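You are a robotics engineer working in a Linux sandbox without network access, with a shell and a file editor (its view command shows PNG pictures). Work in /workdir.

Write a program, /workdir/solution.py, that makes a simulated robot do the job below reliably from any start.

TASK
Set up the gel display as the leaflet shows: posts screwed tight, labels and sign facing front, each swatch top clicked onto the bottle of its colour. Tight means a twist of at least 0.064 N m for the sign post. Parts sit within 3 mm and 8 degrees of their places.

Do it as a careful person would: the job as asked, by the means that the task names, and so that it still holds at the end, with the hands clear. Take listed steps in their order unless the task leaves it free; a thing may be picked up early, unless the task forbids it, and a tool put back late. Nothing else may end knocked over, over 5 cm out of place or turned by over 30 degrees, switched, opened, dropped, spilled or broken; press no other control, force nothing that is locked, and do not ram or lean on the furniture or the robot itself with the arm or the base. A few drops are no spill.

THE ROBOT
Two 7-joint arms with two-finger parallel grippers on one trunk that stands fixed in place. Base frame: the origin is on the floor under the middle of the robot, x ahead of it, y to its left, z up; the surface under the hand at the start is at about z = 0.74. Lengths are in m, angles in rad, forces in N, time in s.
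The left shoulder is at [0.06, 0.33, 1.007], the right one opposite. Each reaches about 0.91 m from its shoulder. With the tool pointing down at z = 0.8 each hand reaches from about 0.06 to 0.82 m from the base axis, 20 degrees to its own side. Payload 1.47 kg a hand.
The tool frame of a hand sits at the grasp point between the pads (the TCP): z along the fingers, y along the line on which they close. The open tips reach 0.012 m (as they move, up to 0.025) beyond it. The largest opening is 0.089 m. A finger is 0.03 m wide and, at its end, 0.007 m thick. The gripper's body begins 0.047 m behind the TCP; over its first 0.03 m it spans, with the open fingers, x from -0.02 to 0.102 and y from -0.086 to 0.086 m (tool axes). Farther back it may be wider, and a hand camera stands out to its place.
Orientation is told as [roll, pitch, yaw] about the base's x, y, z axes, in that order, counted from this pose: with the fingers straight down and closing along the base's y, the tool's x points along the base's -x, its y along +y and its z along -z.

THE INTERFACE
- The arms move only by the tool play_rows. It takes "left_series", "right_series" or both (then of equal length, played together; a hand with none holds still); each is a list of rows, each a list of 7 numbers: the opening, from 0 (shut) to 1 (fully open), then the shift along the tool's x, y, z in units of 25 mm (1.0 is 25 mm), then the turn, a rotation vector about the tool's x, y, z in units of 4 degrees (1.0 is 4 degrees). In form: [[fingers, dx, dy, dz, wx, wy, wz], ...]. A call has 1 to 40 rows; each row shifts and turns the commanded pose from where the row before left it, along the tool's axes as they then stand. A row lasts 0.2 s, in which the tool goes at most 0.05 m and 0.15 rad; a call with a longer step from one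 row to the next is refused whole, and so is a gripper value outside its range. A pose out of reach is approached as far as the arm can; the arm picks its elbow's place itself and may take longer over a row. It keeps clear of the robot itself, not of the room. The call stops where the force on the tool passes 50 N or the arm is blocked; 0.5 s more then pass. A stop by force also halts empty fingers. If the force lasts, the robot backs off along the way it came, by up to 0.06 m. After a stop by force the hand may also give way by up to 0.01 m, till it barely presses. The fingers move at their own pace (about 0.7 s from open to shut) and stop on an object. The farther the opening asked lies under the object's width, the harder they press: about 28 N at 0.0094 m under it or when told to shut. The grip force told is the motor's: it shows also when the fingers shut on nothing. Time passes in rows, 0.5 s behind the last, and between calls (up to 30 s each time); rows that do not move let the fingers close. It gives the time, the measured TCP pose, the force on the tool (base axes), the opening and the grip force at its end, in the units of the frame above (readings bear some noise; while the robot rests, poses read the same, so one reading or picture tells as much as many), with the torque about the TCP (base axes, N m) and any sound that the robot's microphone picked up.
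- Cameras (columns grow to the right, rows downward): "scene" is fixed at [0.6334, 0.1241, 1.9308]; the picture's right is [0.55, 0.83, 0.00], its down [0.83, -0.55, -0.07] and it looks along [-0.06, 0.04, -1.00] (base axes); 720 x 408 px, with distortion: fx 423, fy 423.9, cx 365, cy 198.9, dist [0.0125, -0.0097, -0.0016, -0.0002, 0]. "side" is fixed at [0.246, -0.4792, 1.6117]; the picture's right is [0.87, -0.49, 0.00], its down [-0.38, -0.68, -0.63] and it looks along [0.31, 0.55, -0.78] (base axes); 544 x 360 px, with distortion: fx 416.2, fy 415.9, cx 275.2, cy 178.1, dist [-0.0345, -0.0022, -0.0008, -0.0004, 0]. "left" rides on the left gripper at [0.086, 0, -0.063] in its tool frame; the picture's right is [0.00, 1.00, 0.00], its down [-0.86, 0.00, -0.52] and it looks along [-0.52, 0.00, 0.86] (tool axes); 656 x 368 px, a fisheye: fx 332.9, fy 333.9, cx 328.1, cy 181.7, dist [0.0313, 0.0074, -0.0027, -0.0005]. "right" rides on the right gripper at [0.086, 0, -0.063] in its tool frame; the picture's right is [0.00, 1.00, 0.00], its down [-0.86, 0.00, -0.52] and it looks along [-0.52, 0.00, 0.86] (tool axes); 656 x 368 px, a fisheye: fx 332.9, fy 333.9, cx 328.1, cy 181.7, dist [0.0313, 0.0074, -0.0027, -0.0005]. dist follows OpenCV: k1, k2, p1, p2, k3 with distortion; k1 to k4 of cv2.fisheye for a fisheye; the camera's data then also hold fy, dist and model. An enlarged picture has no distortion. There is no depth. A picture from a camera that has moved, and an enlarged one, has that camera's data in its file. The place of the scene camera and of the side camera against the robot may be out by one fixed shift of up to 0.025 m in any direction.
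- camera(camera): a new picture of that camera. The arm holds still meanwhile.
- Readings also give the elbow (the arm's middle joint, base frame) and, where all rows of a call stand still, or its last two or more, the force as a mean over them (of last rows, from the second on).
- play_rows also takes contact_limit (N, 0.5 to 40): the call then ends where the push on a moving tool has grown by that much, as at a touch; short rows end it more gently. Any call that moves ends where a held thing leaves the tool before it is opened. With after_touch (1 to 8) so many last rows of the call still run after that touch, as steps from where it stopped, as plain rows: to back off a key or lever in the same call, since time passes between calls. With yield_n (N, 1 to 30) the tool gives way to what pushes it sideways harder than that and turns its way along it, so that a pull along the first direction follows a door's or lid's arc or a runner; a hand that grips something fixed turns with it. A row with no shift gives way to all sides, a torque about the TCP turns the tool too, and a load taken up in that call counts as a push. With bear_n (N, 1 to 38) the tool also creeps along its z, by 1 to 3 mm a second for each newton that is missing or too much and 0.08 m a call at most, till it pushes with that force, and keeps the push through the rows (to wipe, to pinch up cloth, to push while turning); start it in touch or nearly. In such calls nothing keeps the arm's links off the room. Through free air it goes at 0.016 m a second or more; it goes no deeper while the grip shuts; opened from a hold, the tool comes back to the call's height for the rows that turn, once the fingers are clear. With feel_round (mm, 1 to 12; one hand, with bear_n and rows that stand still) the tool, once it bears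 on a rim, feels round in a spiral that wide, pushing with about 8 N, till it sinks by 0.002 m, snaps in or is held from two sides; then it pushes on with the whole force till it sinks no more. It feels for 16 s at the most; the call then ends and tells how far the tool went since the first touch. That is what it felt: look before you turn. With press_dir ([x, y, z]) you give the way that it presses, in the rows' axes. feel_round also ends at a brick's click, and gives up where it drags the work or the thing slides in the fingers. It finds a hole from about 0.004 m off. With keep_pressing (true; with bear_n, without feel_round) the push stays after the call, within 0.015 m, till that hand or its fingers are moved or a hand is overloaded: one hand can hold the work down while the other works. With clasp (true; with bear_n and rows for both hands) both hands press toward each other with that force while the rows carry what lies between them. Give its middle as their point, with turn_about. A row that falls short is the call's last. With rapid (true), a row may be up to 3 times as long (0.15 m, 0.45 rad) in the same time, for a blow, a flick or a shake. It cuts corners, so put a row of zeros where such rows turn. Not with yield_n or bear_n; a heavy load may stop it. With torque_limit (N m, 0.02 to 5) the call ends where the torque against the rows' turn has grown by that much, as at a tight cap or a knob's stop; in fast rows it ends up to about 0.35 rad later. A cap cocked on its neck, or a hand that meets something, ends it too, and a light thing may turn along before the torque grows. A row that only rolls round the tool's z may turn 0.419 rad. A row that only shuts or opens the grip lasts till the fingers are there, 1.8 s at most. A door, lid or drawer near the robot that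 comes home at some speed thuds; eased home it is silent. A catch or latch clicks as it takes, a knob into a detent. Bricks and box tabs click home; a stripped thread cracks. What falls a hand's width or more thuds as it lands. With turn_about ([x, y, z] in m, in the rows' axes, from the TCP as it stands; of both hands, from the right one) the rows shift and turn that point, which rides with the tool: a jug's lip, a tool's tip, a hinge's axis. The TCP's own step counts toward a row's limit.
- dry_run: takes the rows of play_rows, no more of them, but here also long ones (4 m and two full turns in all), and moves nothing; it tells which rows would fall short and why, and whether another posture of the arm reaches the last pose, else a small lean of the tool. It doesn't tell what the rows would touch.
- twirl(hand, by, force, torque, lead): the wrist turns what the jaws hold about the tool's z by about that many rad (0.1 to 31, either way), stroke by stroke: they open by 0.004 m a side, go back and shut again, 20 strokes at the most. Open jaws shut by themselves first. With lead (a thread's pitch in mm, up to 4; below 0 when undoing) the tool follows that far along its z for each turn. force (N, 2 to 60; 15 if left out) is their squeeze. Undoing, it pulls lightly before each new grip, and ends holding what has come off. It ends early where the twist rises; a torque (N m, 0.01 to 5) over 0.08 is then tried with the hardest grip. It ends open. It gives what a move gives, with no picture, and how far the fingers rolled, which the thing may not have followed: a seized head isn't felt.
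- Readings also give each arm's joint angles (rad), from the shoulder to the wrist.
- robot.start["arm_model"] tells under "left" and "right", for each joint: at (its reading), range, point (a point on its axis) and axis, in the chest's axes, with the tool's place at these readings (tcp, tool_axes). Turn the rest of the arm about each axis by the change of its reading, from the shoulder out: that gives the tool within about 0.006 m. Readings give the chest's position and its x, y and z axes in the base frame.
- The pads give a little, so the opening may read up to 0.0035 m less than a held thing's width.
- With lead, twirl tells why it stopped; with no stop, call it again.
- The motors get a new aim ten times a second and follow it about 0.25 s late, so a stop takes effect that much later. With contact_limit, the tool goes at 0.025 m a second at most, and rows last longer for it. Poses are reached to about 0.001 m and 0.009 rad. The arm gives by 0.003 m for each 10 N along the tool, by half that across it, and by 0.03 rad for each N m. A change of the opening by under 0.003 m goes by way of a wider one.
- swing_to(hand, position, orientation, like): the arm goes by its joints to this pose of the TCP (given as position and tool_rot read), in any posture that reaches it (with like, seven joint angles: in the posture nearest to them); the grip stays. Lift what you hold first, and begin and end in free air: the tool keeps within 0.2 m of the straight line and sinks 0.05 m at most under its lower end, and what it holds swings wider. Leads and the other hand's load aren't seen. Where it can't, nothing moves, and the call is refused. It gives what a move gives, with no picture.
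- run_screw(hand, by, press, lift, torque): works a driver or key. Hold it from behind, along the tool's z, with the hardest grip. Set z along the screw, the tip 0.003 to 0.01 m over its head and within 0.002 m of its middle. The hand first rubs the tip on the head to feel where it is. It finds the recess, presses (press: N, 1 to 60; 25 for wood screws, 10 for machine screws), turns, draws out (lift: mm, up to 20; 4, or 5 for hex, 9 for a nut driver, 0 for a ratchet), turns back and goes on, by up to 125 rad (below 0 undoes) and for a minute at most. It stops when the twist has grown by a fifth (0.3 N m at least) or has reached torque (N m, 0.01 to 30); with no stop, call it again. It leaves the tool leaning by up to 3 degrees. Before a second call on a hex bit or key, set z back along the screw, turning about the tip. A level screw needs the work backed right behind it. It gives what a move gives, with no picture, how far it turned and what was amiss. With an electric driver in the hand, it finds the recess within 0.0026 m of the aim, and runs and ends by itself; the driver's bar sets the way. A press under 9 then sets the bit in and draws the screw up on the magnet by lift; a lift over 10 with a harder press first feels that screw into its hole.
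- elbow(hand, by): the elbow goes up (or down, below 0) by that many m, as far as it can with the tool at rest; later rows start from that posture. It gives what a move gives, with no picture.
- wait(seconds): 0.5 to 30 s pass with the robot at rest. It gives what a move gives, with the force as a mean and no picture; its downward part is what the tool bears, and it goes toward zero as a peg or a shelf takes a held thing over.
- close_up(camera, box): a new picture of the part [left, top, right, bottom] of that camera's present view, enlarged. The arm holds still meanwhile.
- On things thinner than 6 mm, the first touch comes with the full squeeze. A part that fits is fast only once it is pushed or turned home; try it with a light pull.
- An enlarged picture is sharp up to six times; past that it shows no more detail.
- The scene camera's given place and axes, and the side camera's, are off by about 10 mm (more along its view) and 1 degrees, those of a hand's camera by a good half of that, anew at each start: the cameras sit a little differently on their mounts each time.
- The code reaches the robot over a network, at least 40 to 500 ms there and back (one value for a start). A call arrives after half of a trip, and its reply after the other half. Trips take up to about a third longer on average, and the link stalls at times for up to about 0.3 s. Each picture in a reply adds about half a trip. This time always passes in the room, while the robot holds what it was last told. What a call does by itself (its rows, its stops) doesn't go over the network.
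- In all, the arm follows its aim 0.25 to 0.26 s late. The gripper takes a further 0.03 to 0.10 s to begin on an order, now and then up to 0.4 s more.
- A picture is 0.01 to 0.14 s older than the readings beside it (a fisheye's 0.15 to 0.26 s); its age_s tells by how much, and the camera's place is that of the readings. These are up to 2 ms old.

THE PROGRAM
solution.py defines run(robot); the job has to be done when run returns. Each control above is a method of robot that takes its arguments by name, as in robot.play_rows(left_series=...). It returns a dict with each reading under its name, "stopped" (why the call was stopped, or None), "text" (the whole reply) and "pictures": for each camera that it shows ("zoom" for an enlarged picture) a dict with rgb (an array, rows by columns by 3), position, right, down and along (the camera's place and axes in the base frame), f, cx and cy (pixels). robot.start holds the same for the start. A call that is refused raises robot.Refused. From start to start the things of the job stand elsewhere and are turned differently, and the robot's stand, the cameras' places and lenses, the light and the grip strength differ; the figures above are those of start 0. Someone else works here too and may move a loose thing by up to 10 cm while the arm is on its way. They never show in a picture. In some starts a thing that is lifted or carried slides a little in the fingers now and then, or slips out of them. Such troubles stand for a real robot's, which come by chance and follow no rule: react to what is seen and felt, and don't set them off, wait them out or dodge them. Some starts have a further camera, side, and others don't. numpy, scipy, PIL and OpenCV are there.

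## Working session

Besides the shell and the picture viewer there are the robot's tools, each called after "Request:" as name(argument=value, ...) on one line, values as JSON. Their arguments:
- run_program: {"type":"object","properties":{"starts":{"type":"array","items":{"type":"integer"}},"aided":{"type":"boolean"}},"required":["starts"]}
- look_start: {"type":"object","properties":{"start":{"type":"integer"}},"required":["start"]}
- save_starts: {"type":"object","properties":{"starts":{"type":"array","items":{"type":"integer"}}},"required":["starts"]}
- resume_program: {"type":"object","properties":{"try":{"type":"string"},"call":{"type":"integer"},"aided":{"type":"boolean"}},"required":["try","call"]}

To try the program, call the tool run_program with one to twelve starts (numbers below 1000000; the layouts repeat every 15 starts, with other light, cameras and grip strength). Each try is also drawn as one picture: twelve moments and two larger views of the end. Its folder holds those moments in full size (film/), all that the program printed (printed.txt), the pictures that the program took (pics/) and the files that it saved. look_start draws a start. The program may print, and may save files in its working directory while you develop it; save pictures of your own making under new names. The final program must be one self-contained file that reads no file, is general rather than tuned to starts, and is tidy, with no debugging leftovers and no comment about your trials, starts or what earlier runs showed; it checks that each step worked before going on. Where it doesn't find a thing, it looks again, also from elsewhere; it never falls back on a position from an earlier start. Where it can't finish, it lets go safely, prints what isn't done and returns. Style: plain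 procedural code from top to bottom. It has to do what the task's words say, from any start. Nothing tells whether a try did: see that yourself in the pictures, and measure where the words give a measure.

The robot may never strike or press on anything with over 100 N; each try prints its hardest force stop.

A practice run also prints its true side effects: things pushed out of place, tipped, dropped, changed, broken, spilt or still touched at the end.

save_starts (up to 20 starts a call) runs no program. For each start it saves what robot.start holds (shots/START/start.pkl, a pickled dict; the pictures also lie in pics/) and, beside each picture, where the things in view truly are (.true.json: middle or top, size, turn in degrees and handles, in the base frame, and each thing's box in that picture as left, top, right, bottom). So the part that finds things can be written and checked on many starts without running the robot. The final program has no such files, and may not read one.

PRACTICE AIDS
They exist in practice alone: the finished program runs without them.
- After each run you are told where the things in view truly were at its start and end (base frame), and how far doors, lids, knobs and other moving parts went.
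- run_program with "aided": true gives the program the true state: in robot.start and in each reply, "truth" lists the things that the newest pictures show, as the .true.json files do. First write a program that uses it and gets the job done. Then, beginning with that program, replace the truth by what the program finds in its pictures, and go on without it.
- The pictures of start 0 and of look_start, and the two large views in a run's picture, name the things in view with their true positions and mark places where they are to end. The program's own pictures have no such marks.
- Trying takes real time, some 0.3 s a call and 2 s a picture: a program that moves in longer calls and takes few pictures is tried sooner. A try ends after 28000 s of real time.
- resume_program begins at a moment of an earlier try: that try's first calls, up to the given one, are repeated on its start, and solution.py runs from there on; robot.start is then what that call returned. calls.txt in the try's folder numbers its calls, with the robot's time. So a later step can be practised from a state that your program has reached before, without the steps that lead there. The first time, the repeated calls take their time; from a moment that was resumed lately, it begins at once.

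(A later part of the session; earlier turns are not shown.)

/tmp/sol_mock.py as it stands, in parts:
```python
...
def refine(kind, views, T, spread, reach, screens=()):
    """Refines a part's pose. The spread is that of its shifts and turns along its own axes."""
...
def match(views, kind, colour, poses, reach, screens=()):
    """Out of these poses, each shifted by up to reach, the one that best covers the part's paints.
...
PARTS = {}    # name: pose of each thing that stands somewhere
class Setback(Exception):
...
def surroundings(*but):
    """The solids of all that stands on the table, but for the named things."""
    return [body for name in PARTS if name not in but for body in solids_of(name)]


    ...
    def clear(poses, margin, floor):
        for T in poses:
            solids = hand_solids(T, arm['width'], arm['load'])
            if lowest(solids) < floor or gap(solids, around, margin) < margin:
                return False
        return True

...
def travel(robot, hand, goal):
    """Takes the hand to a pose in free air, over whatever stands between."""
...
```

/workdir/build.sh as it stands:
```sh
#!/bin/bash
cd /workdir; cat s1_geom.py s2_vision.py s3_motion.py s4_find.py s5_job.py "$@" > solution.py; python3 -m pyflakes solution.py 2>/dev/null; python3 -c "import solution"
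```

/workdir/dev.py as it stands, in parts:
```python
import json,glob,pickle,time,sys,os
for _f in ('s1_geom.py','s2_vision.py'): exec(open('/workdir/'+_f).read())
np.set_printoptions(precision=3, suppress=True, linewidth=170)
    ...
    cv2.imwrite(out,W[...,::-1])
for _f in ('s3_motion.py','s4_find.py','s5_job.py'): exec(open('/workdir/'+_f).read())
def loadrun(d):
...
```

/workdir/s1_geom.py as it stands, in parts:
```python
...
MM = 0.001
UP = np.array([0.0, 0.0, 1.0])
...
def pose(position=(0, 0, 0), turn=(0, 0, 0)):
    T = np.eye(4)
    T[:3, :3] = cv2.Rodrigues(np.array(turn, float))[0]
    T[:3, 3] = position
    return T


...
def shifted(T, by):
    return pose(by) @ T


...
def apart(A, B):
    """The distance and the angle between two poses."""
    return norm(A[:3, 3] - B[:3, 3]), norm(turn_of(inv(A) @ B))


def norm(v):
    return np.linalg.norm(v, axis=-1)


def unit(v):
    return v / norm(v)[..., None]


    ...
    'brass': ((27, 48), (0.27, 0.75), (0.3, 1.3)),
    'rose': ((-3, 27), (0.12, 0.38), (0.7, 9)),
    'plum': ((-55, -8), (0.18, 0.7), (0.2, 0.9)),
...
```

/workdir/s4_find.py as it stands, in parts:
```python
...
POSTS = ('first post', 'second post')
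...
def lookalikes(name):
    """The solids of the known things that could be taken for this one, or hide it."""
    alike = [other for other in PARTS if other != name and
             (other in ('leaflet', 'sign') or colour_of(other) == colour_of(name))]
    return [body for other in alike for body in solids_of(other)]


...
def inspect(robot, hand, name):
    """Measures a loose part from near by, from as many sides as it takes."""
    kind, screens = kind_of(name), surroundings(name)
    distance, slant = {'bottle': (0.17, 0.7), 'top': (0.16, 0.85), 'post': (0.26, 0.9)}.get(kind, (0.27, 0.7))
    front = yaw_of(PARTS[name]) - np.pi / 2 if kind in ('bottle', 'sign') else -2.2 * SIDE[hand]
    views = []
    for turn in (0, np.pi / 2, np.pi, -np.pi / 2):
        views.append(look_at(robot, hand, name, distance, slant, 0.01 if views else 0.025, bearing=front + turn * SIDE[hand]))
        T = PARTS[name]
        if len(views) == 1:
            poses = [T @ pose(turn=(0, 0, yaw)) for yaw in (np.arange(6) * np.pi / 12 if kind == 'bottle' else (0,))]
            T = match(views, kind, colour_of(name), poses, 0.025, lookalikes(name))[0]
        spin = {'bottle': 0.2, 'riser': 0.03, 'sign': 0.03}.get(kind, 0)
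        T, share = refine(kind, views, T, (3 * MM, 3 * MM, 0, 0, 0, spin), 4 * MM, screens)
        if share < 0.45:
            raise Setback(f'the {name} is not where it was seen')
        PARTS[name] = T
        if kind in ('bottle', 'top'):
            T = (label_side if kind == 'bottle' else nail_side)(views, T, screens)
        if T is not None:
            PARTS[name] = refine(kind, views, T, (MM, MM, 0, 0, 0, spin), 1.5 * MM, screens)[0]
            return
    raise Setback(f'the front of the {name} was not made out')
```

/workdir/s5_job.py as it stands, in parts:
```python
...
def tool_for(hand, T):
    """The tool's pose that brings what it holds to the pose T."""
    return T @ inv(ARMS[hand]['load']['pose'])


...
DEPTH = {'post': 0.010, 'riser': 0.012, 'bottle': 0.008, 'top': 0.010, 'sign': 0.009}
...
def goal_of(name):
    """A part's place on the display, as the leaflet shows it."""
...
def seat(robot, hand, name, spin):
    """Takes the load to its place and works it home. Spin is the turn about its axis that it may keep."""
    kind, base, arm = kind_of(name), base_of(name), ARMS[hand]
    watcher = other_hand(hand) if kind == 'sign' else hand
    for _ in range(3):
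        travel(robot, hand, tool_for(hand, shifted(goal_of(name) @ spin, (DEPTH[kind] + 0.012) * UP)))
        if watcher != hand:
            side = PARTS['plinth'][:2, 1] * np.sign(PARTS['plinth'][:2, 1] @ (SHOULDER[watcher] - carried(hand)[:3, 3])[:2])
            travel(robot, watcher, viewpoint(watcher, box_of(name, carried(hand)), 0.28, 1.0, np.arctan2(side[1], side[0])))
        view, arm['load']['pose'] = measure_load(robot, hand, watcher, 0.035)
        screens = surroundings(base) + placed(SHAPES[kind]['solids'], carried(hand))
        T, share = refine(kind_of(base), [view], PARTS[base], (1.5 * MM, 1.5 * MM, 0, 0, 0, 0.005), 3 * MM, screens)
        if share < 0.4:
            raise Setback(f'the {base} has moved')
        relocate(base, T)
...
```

View /workdir/pics/m.png

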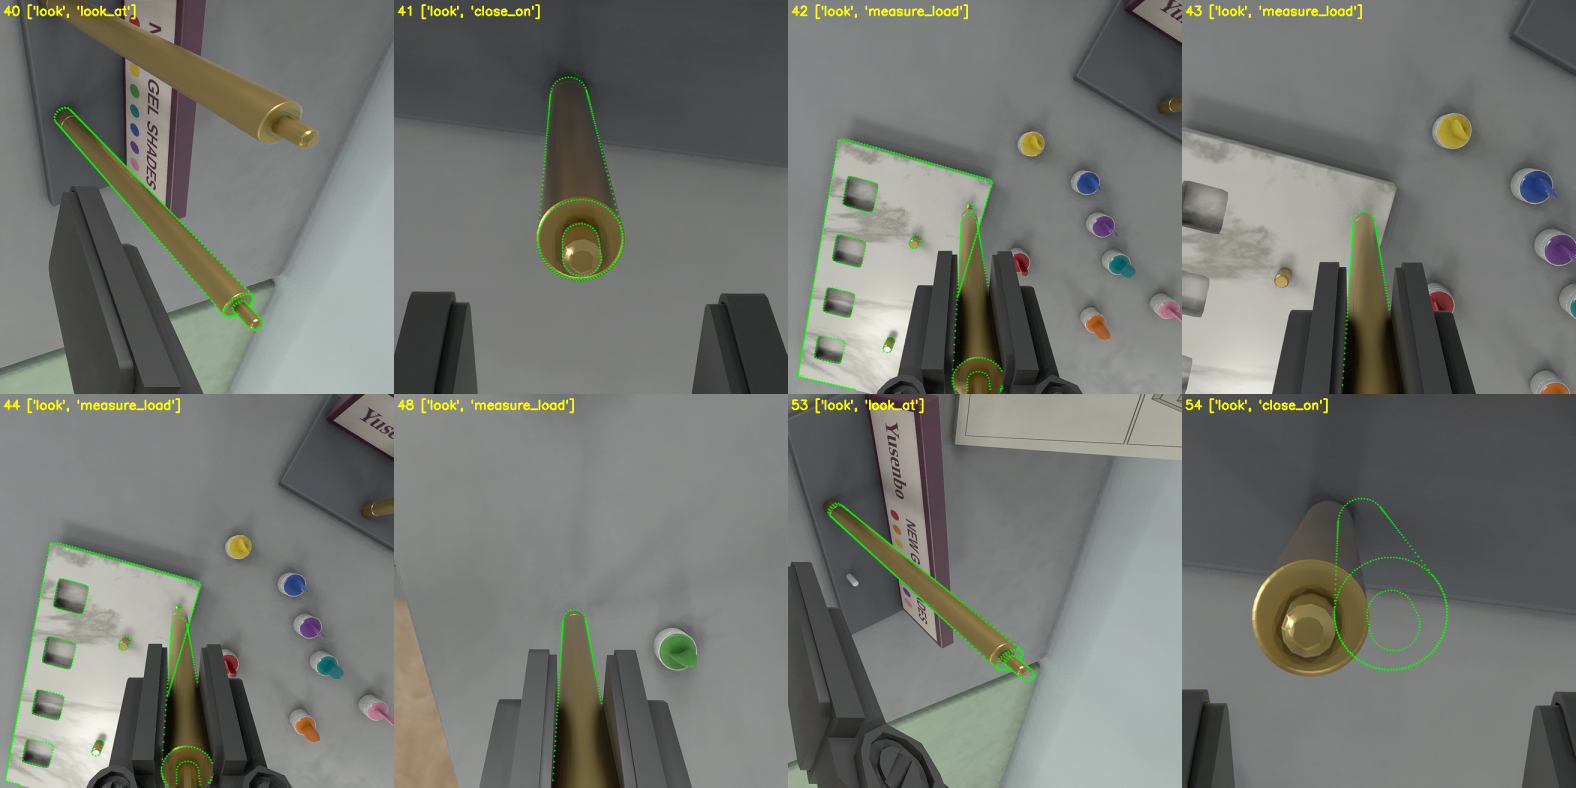

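```bash
cd /workdir; sed -n '11,/INSTALL first/p' runs/018_start1/debug.txt | cut -c1-250; sed -n '/INSTALL first/,/INSTALL second/p' runs/018_start0/debug.txt | cut -c1-200
```

```text
  32  112.2   align tie_scene pic15 share 1.00 p [-0.1 -0.1  0.4 -3.7  2.7  0.2]
  32  112.2 found missing [] (678.8 197.8 740.0 y178.0 l0.0)
  32  112.2 ASIDE green top
  35  133.8   refine inspect top pic16 share 0.69 d [0.5 0.4 0. ] 0.0
  37  140.7   refine inspect top pic17 share 0.56 d [-0.3 -0.3  0. ] 0.0
  37  140.7   refine inspect top pic17 share 0.84 d [ 0. -0.  0.] 0.0
  37  140.7  inspected green top (562.3 -10.9 740.0 y-66.6 l0.0) 
  37  140.7  close_on right green top cost 0 roll -0.10
  40  147.9   refine close_on top pic18 share 0.94 d [-0.1 -0.1  0. ] 0.0
  41  151.8   play_rows play<close_on<pick_up {'contact_limit': 5} z 0.7689 F [-0.3, -0.2, 0.0] w 0.0401
  42  153.5   width 0.0236 err [-0.6 -0.8  0.6]
  44  157.5  set_down (430.0 -290.0 740.0 y0.0 l0.0)
  46  165.9   align measure_load pic19 share 0.88 p [  1.1   0.4   0.    2.9 -47.5  69.3]
  46  165.9   load (430.5 -291.1 754.8 y4.2 l2.9) off 877.4 -47.2 173.8 w 0.0236
  48  170.8   play_rows play<lower<set_down {'contact_limit': 2.0} z 0.7693 F [0.0, -0.6, -0.6] w 0.0236 stopped=stopped in row 9 (right hand): the force on the tool changed by as much as was asked; the 
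  50  174.8 PULL (678.8 197.8 740.0 y178.0 l0.0) (470.3 25.5 740.0 y-157.3 l0.0)
  51  183.7  close_on left plinth cost 0 roll 0.30
  54  193.9   refine close_on plinth pic20 share 1.00 d [ 0.7 -0.1  0. ] 0.1
  55  198.3   play_rows play<close_on<pull {'contact_limit': 5} z 0.7912 F [-0.3, 0.2, -0.2] w 0.0294
  56  200.2   width 0.0098 err [1.3 0.2 0.8]
  58  210.1   play_rows play<move<pull {} z 0.7896 F [1.2, 0.6, 0.4] w 0.0 stopped=stopped in row 1 (left hand): the held thing left the tool; the commanded pose is now the 
  58  210.1 SETBACK the left hand was stopped: stopped in row 1 (left hand): the held thing left the tool; the commanded pose is now the measured one move<pull<bring_plinth<work
  67  225.1   refine survey plinth pic24 share 0.10 d [11.7 36.5  0. ] 7.8
  67  225.1 found missing [] (534.8 60.3 740.0 y-161.6 l0.0)
  67  225.1 PULL (534.8 60.3 740.0 y-161.6 l0.0) (484.9 10.9 740.0 y-156.8 l0.0)
  67  225.1  close_on left plinth cost 0 roll 0.10
  70  247.2   refine close_on plinth pic25 share 0.85 d [ 0.9 -0.1  0. ] 0.1
  71  251.7   play_rows play<close_on<pull {'contact_limit': 5} z 0.7912 F [0.3, 0.4, -0.7] w 0.03
  72  253.7   width 0.0103 err [0.9 0.2 0.9]
  80  272.5   refine survey plinth pic29 share 1.00 d [7.8 5.6 0. ] 2.8
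  80  272.5 found missing [] (492.7 16.5 740.0 y-159.7 l0.0)
  86  298.8   elbow travel<look_at<calibrate {'by': 0.3} z 0.9047 F [0.0, 1.0, 0.8] w 0.0297 [-0.1  0.5  0.6  1.6 -0.3  1.1  1.5]
  91  311.8   elbow travel<look_at<calibrate {'by': 0.3} z 0.8391 F [0.8, 0.7, -0.6] w 0.0297 [ 0.6  0.5  0.2  1.8 -0.1  0.9 -0.6]
  93  317.9   align calibrate pic34 share 0.97 p [ 0.5 -0.3 -0.  -1.2 -1.4  0.1 -0.1  0.3  0.6]
  93  317.9 calibrated left (492.9 16.3 740.0 y-159.6 l0.0) true (493 17 740 y-160 l0)
 106  364.3   align calibrate pic39 share 0.98 p [ 0.   0.1 -0.1  0.7 -0.   0.6  0.2 -0.2  0.2]
 106  364.3 calibrated right (492.7 16.4 740.0 y-159.6 l0.0) true (493 17 740 y-160 l0)
 106  364.3 INSTALL first post
 120  365.4 INSTALL first post
 122  374.6   refine inspect post pic43 share 1.00 d [-4.   3.5  0. ] 0.0
 122  374.6   refine inspect post pic43 share 1.00 d [-0.  0.  0.] 0.0
 122  374.6  inspected first post (747.0 -178.5 750.0 y0.0 l0.0) true (746 -179 750 y-82 l0)
 122  374.6  close_on right first post cost 10 roll -0.05
 125  382.9   refine close_on post pic44 share 0.92 d [-0.1 -1.   0. ] 0.0
 126  386.6   play_rows play<close_on<pick_up {'contact_limit': 5} z 0.8828 F [0.1, 0.3, -0.3] w 0.0295
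 127  388.2   width 0.0138 err [-1.2  0.2 -2.4]
 131  396.6   align measure_load pic45 share 0.91 p [-0.   0.6 -0.   6.3 -3.3 -0. ]
 131  396.6   load (574.3 16.3 791.7 y8.4 l0.6) off 2.5 26.7 0.6 w 0.0138
 131  396.6   refine seat plinth pic45 share 0.99 d [ 0.3 -0.   0. ] 0.0
 133  401.3   play_rows play<lower<seat {'contact_limit': 3.0} z 0.8982 F [3.0, -0.8, -1.4] w 0.0138 stopped=stopped in row 14 (right hand): the force on the tool changed by as much as was asked; the
 134  403.1   play_rows play<press<seat {'bear_n': 10} z 0.8982 F [-1.5, -4.4, 9.0] w 0.0138
 135  403.1   align measure_load pic46 share 0.89 p [ 0.2  0.1 -0.   2.8 -6.4 -0. ]
 135  403.1   load (572.2 15.5 765.5 y8.3 l0.3) off 0.4 0.5 0.3 w 0.0138
 138  407.7   refine confirm post pic47 share 0.94 d [ 0. -1.  0.] 0.0
 138  407.7  done first post (572.1 14.9 765.0 y-171.6 l0.0) true (571 16 765 y-74 l0)
 139  415.3  close_on left first post cost 0 roll 0.09
 142  423.5   refine close_on post pic48 share 0.98 d [-1.   1.6  0. ] 0.0
 143  427.3   play_rows play<close_on<tighten {'contact_limit': 5} z 0.8997 F [0.1, -0.4, 0.6] w 0.0296
 144  428.9   width 0.0143 err [ 0.1 -0.5  1.8]
 145  488.5   twirl tighten<work {'by': 25, 'force': 20, 'torque': 0.1, 'lead': 1.0} z 0.8973 F [-0.4, 0.3, 0.2] w 0.0215 fingers rolled=18.151
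 146  507.9   twirl tighten<work {'by': 25, 'force': 20, 'torque': 0.1, 'lead': 1.0} z 0.8971 F [0.2, 0.0, -0.4] w 0.0215 stopped=the twist at the wrist rose to the torque asked for fingers rolled=0.3
 149  513.5   elbow travel<look_at<tighten {'by': 0.3} z 0.9568 F [-0.4, 0.7, -0.2] w 0.0298 [-2.2 -0.5  2.6  1.5  0.2  1.2 -0.1]
 151  517.1   refine tighten plinth pic49 share 0.99 d [-0.9  0.   0. ] 0.2
 151  517.1 INSTALL second post
```

```bash
cd /workdir; python3 - <<'EOF'
s=open('s1_geom.py').read()
s=s.replace("""    'rose': ((-3, 27)""","""    'shine': ((27, 48), (0.2, 0.75), (0.3, 9)),
    'rose': ((-3, 27)""")
open('s1_geom.py','w').write(s)
s=open('s5_job.py').read()
s=s.replace("""        travel(robot, hand, tool_for(hand, shifted(goal_of(name) @ spin, (DEPTH[kind] + 0.012) * UP)))
""","""        hover = tool_for(hand, shifted(goal_of(name) @ spin, (DEPTH[kind] + 0.012) * UP))
        travel(robot, hand, hover @ pose((0, 0.016 * (kind == 'post'), 0)))
""")
open('s5_job.py','w').write(s)
EOF
cat > t23.py <<'EOF'
from dev import *
for r in ('018_start13','018_start0','018_start1','018_start8'):
    V=loadrun('runs/'+r)
    for k,v in enumerate(V):
        if v['chain'][1:3]==['look_at','inspect'] and v['fits'] and v['fits'][0][0]=='post':
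            PARTS.clear();PARTS.update(v['parts'])
            name=min(POSTS,key=lambda n:apart(PARTS[n],v['fits'][0][1])[0] if n in PARTS else 9)
            T=match([v],'post','brass',[PARTS[name]],0.025,lookalikes(name))[0]
            T2,s=refine('post',[v],T,(3*MM,3*MM,0,0,0,0),4*MM,surroundings(name))
            t=min([t['centre'][:2] for n,t in v['truth'].items() if 'post' in n],key=lambda c:norm(c-T2[:2,3]))
            print(r,k+1,((T[:2,3]-t)*1000).round(1),((T2[:2,3]-t)*1000).round(1),round(s,2))
EOF
OMP_NUM_THREADS=1 python3 t23.py; ./build.sh dbg.py
```

```text
(no output)
```

```bash
cd /workdir; sed -i "s/v\['chain'\]\[1:3\]==\['look_at','inspect'\]/'inspect' in v['chain']/" t23.py; OMP_NUM_THREADS=1 python3 t23.py
```

```text
018_start13 16 [0. 1.] [ 1. -0.] 0.98
018_start13 22 [ 0. -1.] [ 1.3 -0.4] 0.99
018_start13 28 [-1.  0.] [ 1.1 -0.2] 0.99
018_start0 43 [-4.  9.] [1.  0.5] 1.0
018_start0 50 [-4.  9.] [2.  0.1] 0.98
018_start0 56 [-4.  9.] [1.5 0.3] 0.98
018_start0 62 [-5.  9.] [1.5 0.3] 0.97
018_start1 40 [ 1. -3.] [-0.1 -1.3] 0.99
018_start1 53 [-5. -1.] [ 0.4 -1.3] 0.99
018_start8 35 [-1.  2.] [ 0.9 -0. ] 0.99
018_start8 41 [-2.  3.] [0.5 0.2] 1.0
018_start8 47 [-2.  2.] [0.5 0.1] 1.0
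```

```bash
cd /workdir; python3 - <<'EOF'
s=open('s4_find.py').read()
s=s.replace("""        T, share = refine(kind, views, T, (3 * MM, 3 * MM, 0, 0, 0, spin), 4 * MM, screens)
""","""        away = unit((T - views[0]['pose'])[:3, 3] * (1, 1, 0))
        T, share = max((refine(kind, views, shifted(T, k * away), (3 * MM, 3 * MM, 0, 0, 0, spin), 4 * MM, screens)
                        for k in ((0, -7 * MM, 7 * MM) if kind == 'post' else (0,))), key=lambda fit: fit[1])
""")
open('s4_find.py','w').write(s)
EOF
./build.sh dbg.py
```

```text
(no output)
```

Request:
run_program(starts=[13,0,1,8], aided=true)

```text
start 13: the program ran to its end; ended at 1316 s after 440 calls; force stops 3, the hardest at 70 N; side effects: gel blue is still touched; gel blue top is still touched; picture: runs/019_start13/film.png
truly, at the start (base frame, m): display plinth middle [0.491, 0.022, 0.757], turned -172.0 degrees; display sign middle [0.795, -0.212, 0.777], turned -91.0 degrees; display riser middle [0.905, 0.254, 0.761], turned -1.0 degrees; red gel bottle middle [0.747, 0.378, 0.776], turned -72.0 degrees; orange gel bottle middle [0.528, 0.246, 0.776], turned -92.0 degrees; yellow gel bottle middle [0.705, 0.085, 0.776], turned 97.0 degrees; green gel bottle middle [0.548, 0.451, 0.776], turned 26.0 degrees; teal gel bottle middle [0.686, 0.186, 0.776], turned -65.0 degrees; blue gel bottle middle [0.697, 0.253, 0.776], turned -67.0 degrees; purple gel bottle middle [0.589, 0.312, 0.776], turned -95.0 degrees; pink gel bottle middle [0.581, 0.382, 0.776], turned -74.0 degrees; sign post middle [0.74, -0.166, 0.829], turned -91.0 degrees; sign post middle [0.739, -0.256, 0.829], turned -91.0 degrees; red swatch top middle [0.517, -0.264, 0.758], turned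 30.0 degrees; orange swatch top middle [0.753, -0.388, 0.758], turned -74.0 degrees; yellow swatch top middle [0.623, -0.113, 0.758], turned -163.0 degrees
truly, at the end (base frame, m): display plinth middle [0.49, 0.023, 0.757], turned -172.0 degrees; display sign middle [0.795, -0.212, 0.777], turned -91.0 degrees; display riser middle [0.493, 0.005, 0.783], turned 8.0 degrees; red gel bottle middle [0.585, 0.019, 0.832], turned -173.0 degrees; orange gel bottle middle [0.524, 0.01, 0.832], turned -172.0 degrees; yellow gel bottle middle [0.463, 0.001, 0.832], turned -173.0 degrees; green gel bottle middle [0.401, -0.007, 0.832], turned -170.0 degrees; teal gel bottle middle [0.576, 0.082, 0.79], turned -174.0 degrees; blue gel bottle middle [0.435, -0.29, 0.776], turned 1.0 degrees; purple gel bottle middle [0.453, 0.064, 0.79], turned -176.0 degrees; pink gel bottle middle [0.392, 0.056, 0.79], turned -170.0 degrees; sign post middle [0.39, -0.053, 0.842], turned -81.0 degrees; sign post middle [0.608, -0.022, 0.842], turned -79.0 degrees; red swatch top middle [0.585, 0.019, 0.876], turned -170.0 degrees; orange swatch top middle [0.524, 0.01, 0.876], turned -171.0 degrees; yellow swatch top middle [0.463, 0.001, 0.876], turned -173.0 degrees
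Setback: the blue top was not seen in the right hand
Setback: the right hand was stopped: stopped in row 20 (right hand): the force on the tool passed its limit at 50 N (the readings are from after the stop); the commanded pose is now the measured one
Setback: the right hand was stopped: stopped in row 5 (right hand): the force on the tool passed its limit at 57 N (the readings are from after the stop); the commanded pose is now the measured one
ERROR Setback('the right hand was stopped: stopped in row 5 (right hand): the force on the tool passed its limit at 70 N (the readings are from after the stop); the commanded pose is now the measured one')

start 0: the program ran to its end; ended at 1758 s after 595 calls; force stops 0; side effects: none; picture: runs/019_start0/film.png
truly, at the start (base frame, m): display plinth middle [0.716, 0.171, 0.757], turned -173.0 degrees; display sign middle [0.795, -0.126, 0.777], turned -82.0 degrees; display riser middle [0.834, 0.529, 0.761], turned 106.0 degrees; red gel bottle middle [0.763, 0.357, 0.776], turned -90.0 degrees; orange gel bottle middle [0.527, 0.378, 0.776], turned -68.0 degrees; yellow gel bottle middle [0.726, 0.303, 0.776], turned -77.0 degrees; green gel bottle middle [0.739, 0.405, 0.776], turned -8.0 degrees; teal gel bottle middle [0.534, 0.223, 0.776], turned -94.0 degrees; blue gel bottle middle [0.681, 0.382, 0.776], turned -80.0 degrees; purple gel bottle middle [0.734, 0.488, 0.776], turned -92.0 degrees; pink gel bottle middle [0.674, 0.503, 0.776], turned -58.0 degrees; sign post middle [0.733, -0.09, 0.829], turned -82.0 degrees; sign post middle [0.746, -0.179, 0.829], turned -82.0 degrees; red swatch top middle [0.552, -0.122, 0.758], turned -108.0 degrees; orange swatch top middle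 [0.665, -0.291, 0.758], turned -58.0 degrees; yellow swatch top middle [0.66, -0.047, 0.758], turned 55.0 degrees
truly, at the end (base frame, m): display plinth middle [0.453, 0.056, 0.757], turned -171.0 degrees; display sign middle [0.462, -0.004, 0.94], turned -172.0 degrees; display riser middle [0.456, 0.039, 0.783], turned 8.0 degrees; red gel bottle middle [0.548, 0.052, 0.832], turned -173.0 degrees; orange gel bottle middle [0.487, 0.043, 0.832], turned -172.0 degrees; yellow gel bottle middle [0.425, 0.035, 0.832], turned -170.0 degrees; green gel bottle middle [0.364, 0.025, 0.832], turned -172.0 degrees; teal gel bottle middle [0.539, 0.116, 0.79], turned -171.0 degrees; blue gel bottle middle [0.478, 0.107, 0.79], turned -173.0 degrees; purple gel bottle middle [0.416, 0.097, 0.79], turned -175.0 degrees; pink gel bottle middle [0.355, 0.088, 0.79], turned -169.0 degrees; sign post middle [0.354, -0.02, 0.842], turned -73.0 degrees; sign post middle [0.571, 0.012, 0.842], turned -68.0 degrees; red swatch top middle [0.548, 0.052, 0.876], turned -167.0 degrees; orange swatch top middle [0.487, 0.043, 0.876], turned -170.0 degrees; yellow swatch top middle [0.425, 0.035, 0.876], turned -170.0 degrees
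The display is set up.

start 1: the program ran to its end; ended at 612 s after 185 calls; force stops 0; side effects: none; picture: runs/019_start1/film.png
truly, at the start (base frame, m): display plinth middle [0.68, 0.199, 0.757], turned 178.0 degrees; display sign middle [0.868, -0.134, 0.777], turned -82.0 degrees; display riser middle [0.844, 0.455, 0.761], turned -107.0 degrees; red gel bottle middle [0.74, 0.48, 0.776], turned -75.0 degrees; orange gel bottle middle [0.667, 0.383, 0.776], turned -98.0 degrees; yellow gel bottle middle [0.732, 0.328, 0.776], turned -91.0 degrees; green gel bottle middle [0.649, 0.559, 0.776], turned -87.0 degrees; teal gel bottle middle [0.558, 0.322, 0.776], turned -82.0 degrees; blue gel bottle middle [0.742, 0.386, 0.776], turned -12.0 degrees; purple gel bottle middle [0.567, 0.399, 0.776], turned 44.0 degrees; pink gel bottle middle [0.699, 0.582, 0.776], turned -100.0 degrees; sign post middle [0.806, -0.097, 0.829], turned -82.0 degrees; sign post middle [0.819, -0.186, 0.829], turned -82.0 degrees; red swatch top middle [0.597, -0.083, 0.758], turned -96.0 degrees; orange swatch top middle [0.59, -0.201, 0.758], turned 157.0 degrees; yellow swatch top middle [0.703, -0.016, 0.758], turned -112.0 degrees
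truly, at the end (base frame, m): display plinth middle [0.494, 0.017, 0.757], turned -159.0 degrees; display sign middle [0.868, -0.134, 0.777], turned -82.0 degrees; display riser middle [0.844, 0.455, 0.761], turned -107.0 degrees; red gel bottle middle [0.74, 0.48, 0.776], turned -75.0 degrees; orange gel bottle middle [0.667, 0.383, 0.776], turned -98.0 degrees; yellow gel bottle middle [0.732, 0.328, 0.776], turned -91.0 degrees; green gel bottle middle [0.649, 0.559, 0.776], turned -87.0 degrees; teal gel bottle middle [0.558, 0.322, 0.776], turned -82.0 degrees; blue gel bottle middle [0.742, 0.386, 0.776], turned -12.0 degrees; purple gel bottle middle [0.567, 0.399, 0.776], turned 44.0 degrees; pink gel bottle middle [0.699, 0.582, 0.776], turned -100.0 degrees; sign post middle [0.626, 0.005, 0.841], turned -64.0 degrees; sign post middle [0.732, 0.033, 0.747], turned 139.0 degrees; red swatch top middle [0.597, -0.083, 0.758], turned -96.0 degrees; orange swatch top middle [0.59, -0.201, 0.758], turned 157.0 degrees; yellow swatch top middle [0.71, -0.021, 0.758], turned -116.0 degrees
Setback: the left hand was stopped: stopped in row 4 (left hand): the held thing left the tool; the commanded pose is now the measured one
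Setback: the first post does not stand in its place
Setback: the first post does not stand in its place
Not done: first post, second post, riser, red bottle, orange bottle, yellow bottle, green bottle, red top, orange top, yellow top, green top, teal bottle, blue bottle, purple bottle, pink bottle, teal top, blue top, purple top, pink top, sign

start 8: the program ran to its end; ended at 834 s after 230 calls; force stops 0; side effects: none; picture: runs/019_start8/film.png
truly, at the start (base frame, m): display plinth middle [0.664, -0.119, 0.757], turned -7.0 degrees; display sign middle [0.794, -0.427, 0.777], turned -100.0 degrees; display riser middle [0.908, 0.276, 0.761], turned -12.0 degrees; red gel bottle middle [0.792, 0.163, 0.776], turned -81.0 degrees; orange gel bottle middle [0.514, 0.155, 0.776], turned -97.0 degrees; yellow gel bottle middle [0.774, 0.11, 0.776], turned -72.0 degrees; green gel bottle middle [0.505, 0.249, 0.776], turned -39.0 degrees; teal gel bottle middle [0.662, 0.132, 0.776], turned -125.0 degrees; blue gel bottle middle [0.709, 0.069, 0.776], turned -135.0 degrees; purple gel bottle middle [0.633, 0.284, 0.776], turned -124.0 degrees; pink gel bottle middle [0.711, 0.346, 0.776], turned 82.0 degrees; sign post middle [0.747, -0.374, 0.829], turned -100.0 degrees; sign post middle [0.732, -0.462, 0.829], turned -100.0 degrees; red swatch top middle [0.487, -0.336, 0.758], turned -97.0 degrees; orange swatch top middle [0.667, -0.45, 0.758], turned -93.0 degrees; yellow swatch top middle [0.667, -0.266, 0.758], turned -99.0 degrees
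truly, at the end (base frame, m): display plinth middle [0.489, -0.019, 0.757], turned -12.0 degrees; display sign middle [0.794, -0.427, 0.777], turned -100.0 degrees; display riser middle [0.415, 0.305, 0.761], turned -120.0 degrees; red gel bottle middle [0.792, 0.163, 0.776], turned -81.0 degrees; orange gel bottle middle [0.514, 0.155, 0.776], turned -97.0 degrees; yellow gel bottle middle [0.774, 0.11, 0.776], turned -72.0 degrees; green gel bottle middle [0.505, 0.249, 0.776], turned -39.0 degrees; teal gel bottle middle [0.662, 0.132, 0.776], turned -125.0 degrees; blue gel bottle middle [0.709, 0.069, 0.776], turned -135.0 degrees; purple gel bottle middle [0.633, 0.284, 0.776], turned -124.0 degrees; pink gel bottle middle [0.711, 0.346, 0.776], turned 82.0 degrees; sign post middle [0.609, 0.019, 0.842], turned -64.0 degrees; sign post middle [0.394, 0.063, 0.842], turned -17.0 degrees; red swatch top middle [0.487, -0.336, 0.758], turned -97.0 degrees; orange swatch top middle [0.667, -0.45, 0.758], turned -93.0 degrees; yellow swatch top middle [0.667, -0.266, 0.758], turned -99.0 degrees
Setback: the riser would not go home
Setback: the riser was not seen
Setback: the riser was not seen
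Not done: riser, red bottle, orange bottle, yellow bottle, green bottle, red top, orange top, yellow top, green top, teal bottle, blue bottle, purple bottle, pink bottle, teal top, blue top, purple top, pink top, sign
```

View /workdir/runs/019_start0/film.png

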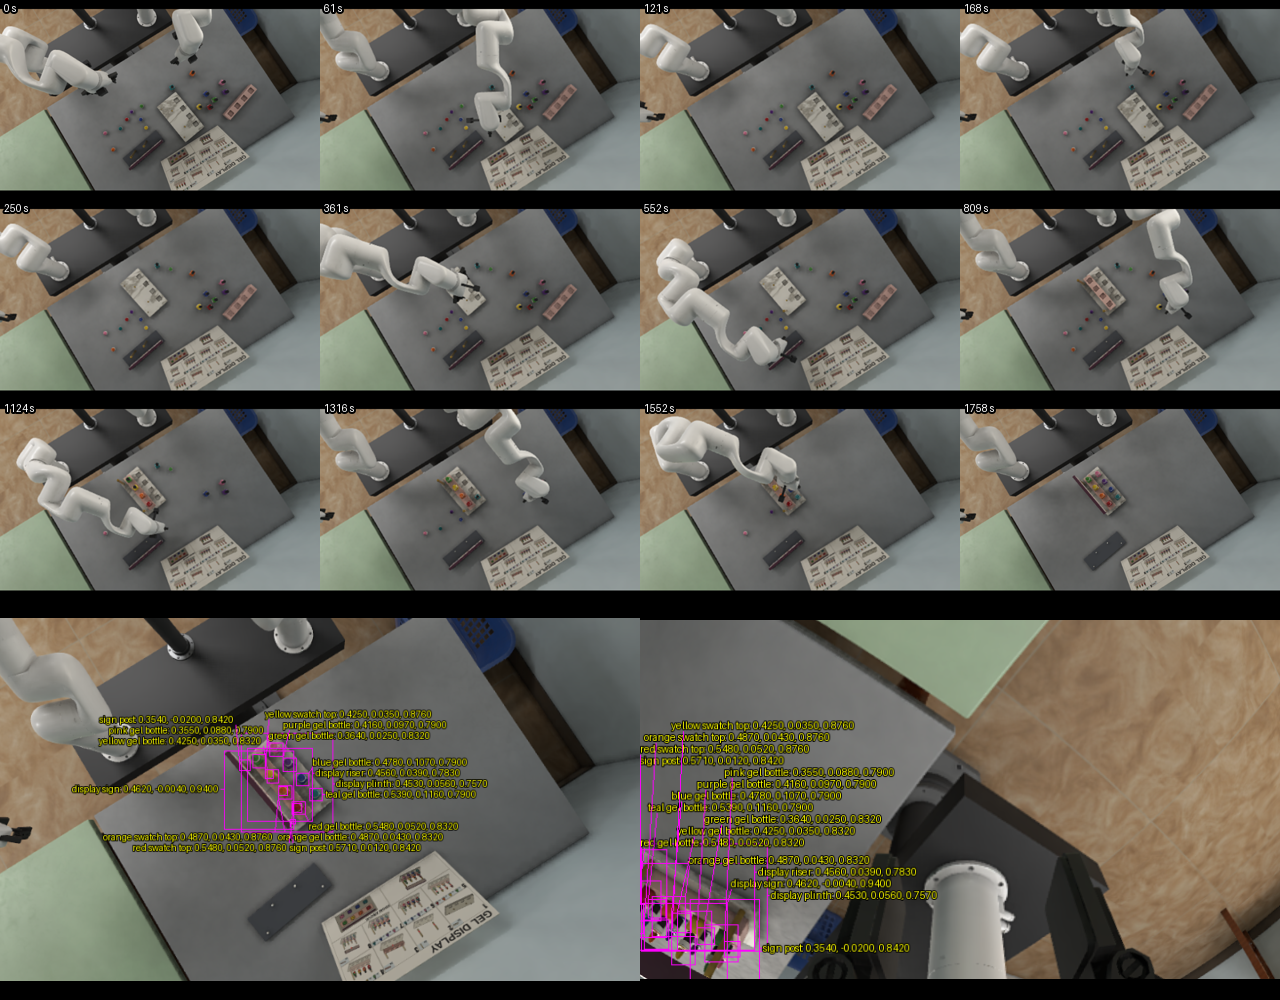

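```bash
cd /workdir
cat > dv.sh <<'EOF'
#!/bin/bash
# terse view of debug.txt: dv.sh RUN FROM TO
sed -n "/$2/,/${3:-NEVER}/p" /workdir/runs/$1/debug.txt | sed -E "s/play_rows play<//; s/stopped=stopped in row ([0-9]+) \((left|right) hand\): /stop\1 /; s/the force on the tool changed.*/touch/; s/it sank and bears again.*since the/sank/; s/\{'contact_limit': ([0-9.]+)\}/cl\1/; s/<install//; s/ +/ /g" | cut -c1-170
EOF
chmod +x dv.sh; ./dv.sh 019_start0 'INSTALL riser' 'INSTALL orange bottle'; ./dv.sh 019_start0 'INSTALL red top' 'INSTALL orange top';  ./dv.sh 019_start0 'INSTALL sign'
```

```text
 186 680.2 INSTALL riser
 190 697.8 refine inspect riser pic58 share 1.00 d [ 1.4 -1.3 0. ] 0.1
 190 697.8 refine inspect riser pic58 share 1.00 d [ 0. -0. 0.] 0.0
 190 697.8 inspected riser (833.5 529.5 740.0 y105.9 l0.0) true (834 529 740 y106 l0)
 190 697.8 close_on left riser cost 30 roll -0.03
 193 706.2 refine close_on riser pic59 share 1.00 d [0.5 0.2 0. ] 0.1
 194 709.8 close_on<pick_up cl5 z 0.8046 F [0.6, 0.0, -0.1] w 0.0436
 195 711.1 width 0.0304 err [ 0.2 -0.1 -0.2]
 197 714.5 set_down (430.0 430.0 740.0 y30.0 l0.0)
 200 724.8 align measure_load pic60 share 0.86 p [ -0.9 -0.2 -0. -5. -13.9 0. ]
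 200 724.8 load (431.1 431.4 756.3 y29.9 l1.2) off 393.7 -5.7 21.5 w 0.0304
 202 728.7 lower<set_down cl2.0 z 0.8053 F [0.0, -0.5, -2.7] w 0.0304 stop10 touch
 205 733.4 elbow travel<look_at<inspect {'by': 0.3} z 0.8467 F [-0.6, -0.6, 0.1] w 0.0442 [-0.3 -0.1 -0.3 2.6 0.7 0.8 -2.2]
 207 738.6 refine inspect riser pic61 share 0.99 d [-0.3 -2.1 0. ] 0.1
 207 738.6 refine inspect riser pic61 share 0.99 d [-0. -0. 0.] 0.0
 207 738.6 inspected riser (429.7 430.1 740.0 y30.3 l0.0) true (430 429 740 y30 l0)
 207 738.6 close_on left riser cost 0 roll -0.27
 210 747.8 refine close_on riser pic62 share 0.99 d [ 0.4 -0.1 0. ] 0.1
 211 751.2 close_on<pick_up cl5 z 0.7795 F [-0.5, 0.1, 0.0] w 0.0659
 212 752.8 width 0.0479 err [ 0.4 -2.7 2.7]
 217 765.6 align measure_load pic63 share 0.91 p [-0.8 -0.1 -0. -2.2 -5.2 -0. ]
 217 765.6 load (456.7 38.7 789.7 y8.6 l0.3) off 0.2 27.7 0.4 w 0.0479
 217 765.6 refine seat plinth pic63 share 0.99 d [-0.4 0.3 0. ] 0.3
 219 770.2 lower<seat cl3.0 z 0.8077 F [0.2, -0.3, -1.4] w 0.0479 stop13 touch
 220 787.8 press<seat {'bear_n': 8, 'feel_round': 3} z 0.8009 F [-1.2, 3.5, 7.2] w 0.0479 the left tool went since the first touch=[0.0002, 0.0, -0.0006]
 221 789.5 press<seat {'bear_n': 10} z 0.8009 F [-2.5, 6.6, 8.5] w 0.0479
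 222 789.5 align measure_load pic64 share 0.69 p [ -1.5 0.5 -0. -22.1 -15.9 -0. ]
 222 789.5 load (457.3 37.9 763.4 y9.5 l1.7) off 1.2 1.4 1.9 w 0.0479
 225 794.3 refine confirm riser pic65 share 0.96 d [0.1 0.2 0. ] 0.3
 225 794.3 done riser (456.6 39.0 762.0 y-171.0 l0.0) true (456 38 762 y9 l0)
 225 794.3 INSTALL red bottle
 227 800.4 refine inspect bottle pic66 share 1.00 d [0.5 0.9 0. ] 0.6
 227 800.4 refine inspect bottle pic66 share 1.00 d [-0. 0. 0.] 0.0
 227 800.4 inspected red bottle (762.5 357.9 740.0 y-90.6 l0.0) true (763 357 740 y-90 l0)
 227 800.4 close_on left red bottle cost 10 roll -0.23
 230 808.8 refine close_on bottle pic67 share 0.98 d [-0. -0.3 0. ] 0.0
 231 811.8 close_on<pick_up cl5 z 0.8128 F [-0.3, 0.1, -0.3] w 0.0346
 232 813.3 width 0.0179 err [-0.1 -0.9 0.5]
 236 823.5 align measure_load pic68 share 1.00 p [-1. -0.4 -0. 4.9 13. 25.4]
 236 823.5 load (548.1 54.1 815.0 y-169.8 l0.5) off 0.7 19.0 1.6 w 0.0177
 236 823.5 refine seat riser pic68 share 0.98 d [-0.3 -0.1 0. ] 0.0
 238 828.0 lower<seat cl3.0 z 0.8691 F [0.2, -0.9, 0.3] w 0.0177 stop12 touch
 239 829.8 press<seat {'bear_n': 10} z 0.8689 F [-3.2, 2.3, 8.8] w 0.0177
 240 829.8 align measure_load pic69 share 0.96 p [-0.2 0.1 -0. -4.9 -2.5 -8.1]
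 240 829.8 load (549.6 52.8 797.3 y-171.6 l0.4) off 1.5 1.3 0.5 w 0.0177
 243 833.7 refine confirm bottle pic70 share 0.96 d [0.8 0.7 0. ] 1.9
 243 833.7 done red bottle (549.0 54.1 796.0 y-173.3 l0.0) true (549 53 796 y-173 l0)
 243 833.7 INSTALL orange bottle
 305 996.2 INSTALL red top
 310 1016.6 refine inspect top pic87 share 0.83 d [0.1 0.7 0. ] 0.0
 312 1022.4 refine inspect top pic88 share 0.75 d [-0. -0.2 0. ] 0.0
 312 1022.4 refine inspect top pic88 share 0.97 d [0. 0. 0.] 0.0
 312 1022.4 inspected red top (553.1 -122.5 740.0 y-107.9 l0.0) true (552 -122 740 y-108 l0)
 312 1022.4 close_on right red top cost 0 roll 0.45
 315 1029.4 refine close_on top pic89 share 0.97 d [-0.3 -0.4 0. ] 0.0
 316 1032.5 close_on<pick_up cl5 z 0.7668 F [0.5, 0.3, 0.4] w 0.0397
 317 1034.1 width 0.0235 err [ 0.3 -0.2 -1.6]
 321 1045.8 align measure_load pic90 share 0.90 p [ -0.5 0.6 -0. -4.5 -42.3 -60.6]
 321 1045.8 load (548.6 55.1 881.8 y-174.4 l2.8) off 1.1 23.8 4.1 w 0.0235
 321 1045.8 refine seat bottle pic90 share 0.96 d [-1. -1.8 0. ] 0.0
 323 1050.8 lower<seat cl3.0 z 0.8857 F [-0.2, 0.2, 0.0] w 0.0235 stop14 touch
 324 1052.5 press<seat {'bear_n': 10} z 0.8852 F [-3.6, -1.3, 9.7] w 0.0235
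 325 1052.5 align measure_load pic91 share 0.86 p [-0. -0.1 0. -0.1 4.8 -6.8]
 325 1052.5 load (548.7 51.9 859.5 y-171.4 l0.3) off 0.8 1.5 0.3 w 0.0235
 328 1056.7 refine confirm top pic92 share 0.89 d [ 0.1 -0.5 0. ] 0.7
 328 1056.7 done red top (548.1 51.9 858.0 y-170.6 l0.0) true (548 52 858 y-167 l0)
 328 1056.7 INSTALL orange top
 570 1684.7 INSTALL sign
 572 1690.9 refine inspect sign pic156 share 1.00 d [1.2 0.4 0. ] 0.4
 572 1690.9 refine inspect sign pic156 share 1.00 d [0. 0. 0.] 0.0
 572 1690.9 inspected sign (795.9 -126.0 750.0 y-82.2 l0.0) true (795 -126 750 y-82 l0)
 572 1690.9 close_on right sign cost 22 roll -1.42
 576 1703.2 refine close_on sign pic157 share 1.00 d [0.7 0.9 0. ] 0.0
 577 1706.8 close_on<pick_up cl5 z 0.8026 F [-0.4, -0.7, -0.8] w 0.0548
 578 1708.3 width 0.014 err [-1.6 -0.5 -0.1]
 584 1730.2 align measure_load pic158 share 0.97 p [-0.5 -0.1 0.2 -7.1 -1.8 -0. ]
 584 1730.2 load (462.5 -4.5 934.2 y-171.2 l0.4) off 0.5 22.2 0.5 w 0.014
 584 1730.2 refine seat plinth pic158 share 0.98 d [0.1 1.9 0. ] 0.1
 586 1735.0 lower<seat cl3.0 z 0.9648 F [-0.3, 0.2, 0.9] w 0.014 stop14 touch
 587 1736.8 press<seat {'bear_n': 10} z 0.9647 F [-1.1, -1.3, 9.2] w 0.014
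 588 1736.8 align measure_load pic159 share 0.99 p [ 0.2 -0.2 -0.1 -6.9 -0.2 -0. ]
 588 1736.8 load (462.5 -3.9 911.6 y-171.6 l0.3) off 1.5 -0.4 0.3 w 0.014
 591 1741.4 refine confirm sign pic160 share 0.84 d [ 0.3 -2. 0. ] 0.5
 592 1749.8 done sign (462.6 -4.4 912.0 y-171.9 l0.0) true (462 -4 912 y-172 l0)
 595 1758.0 cpu 73
```

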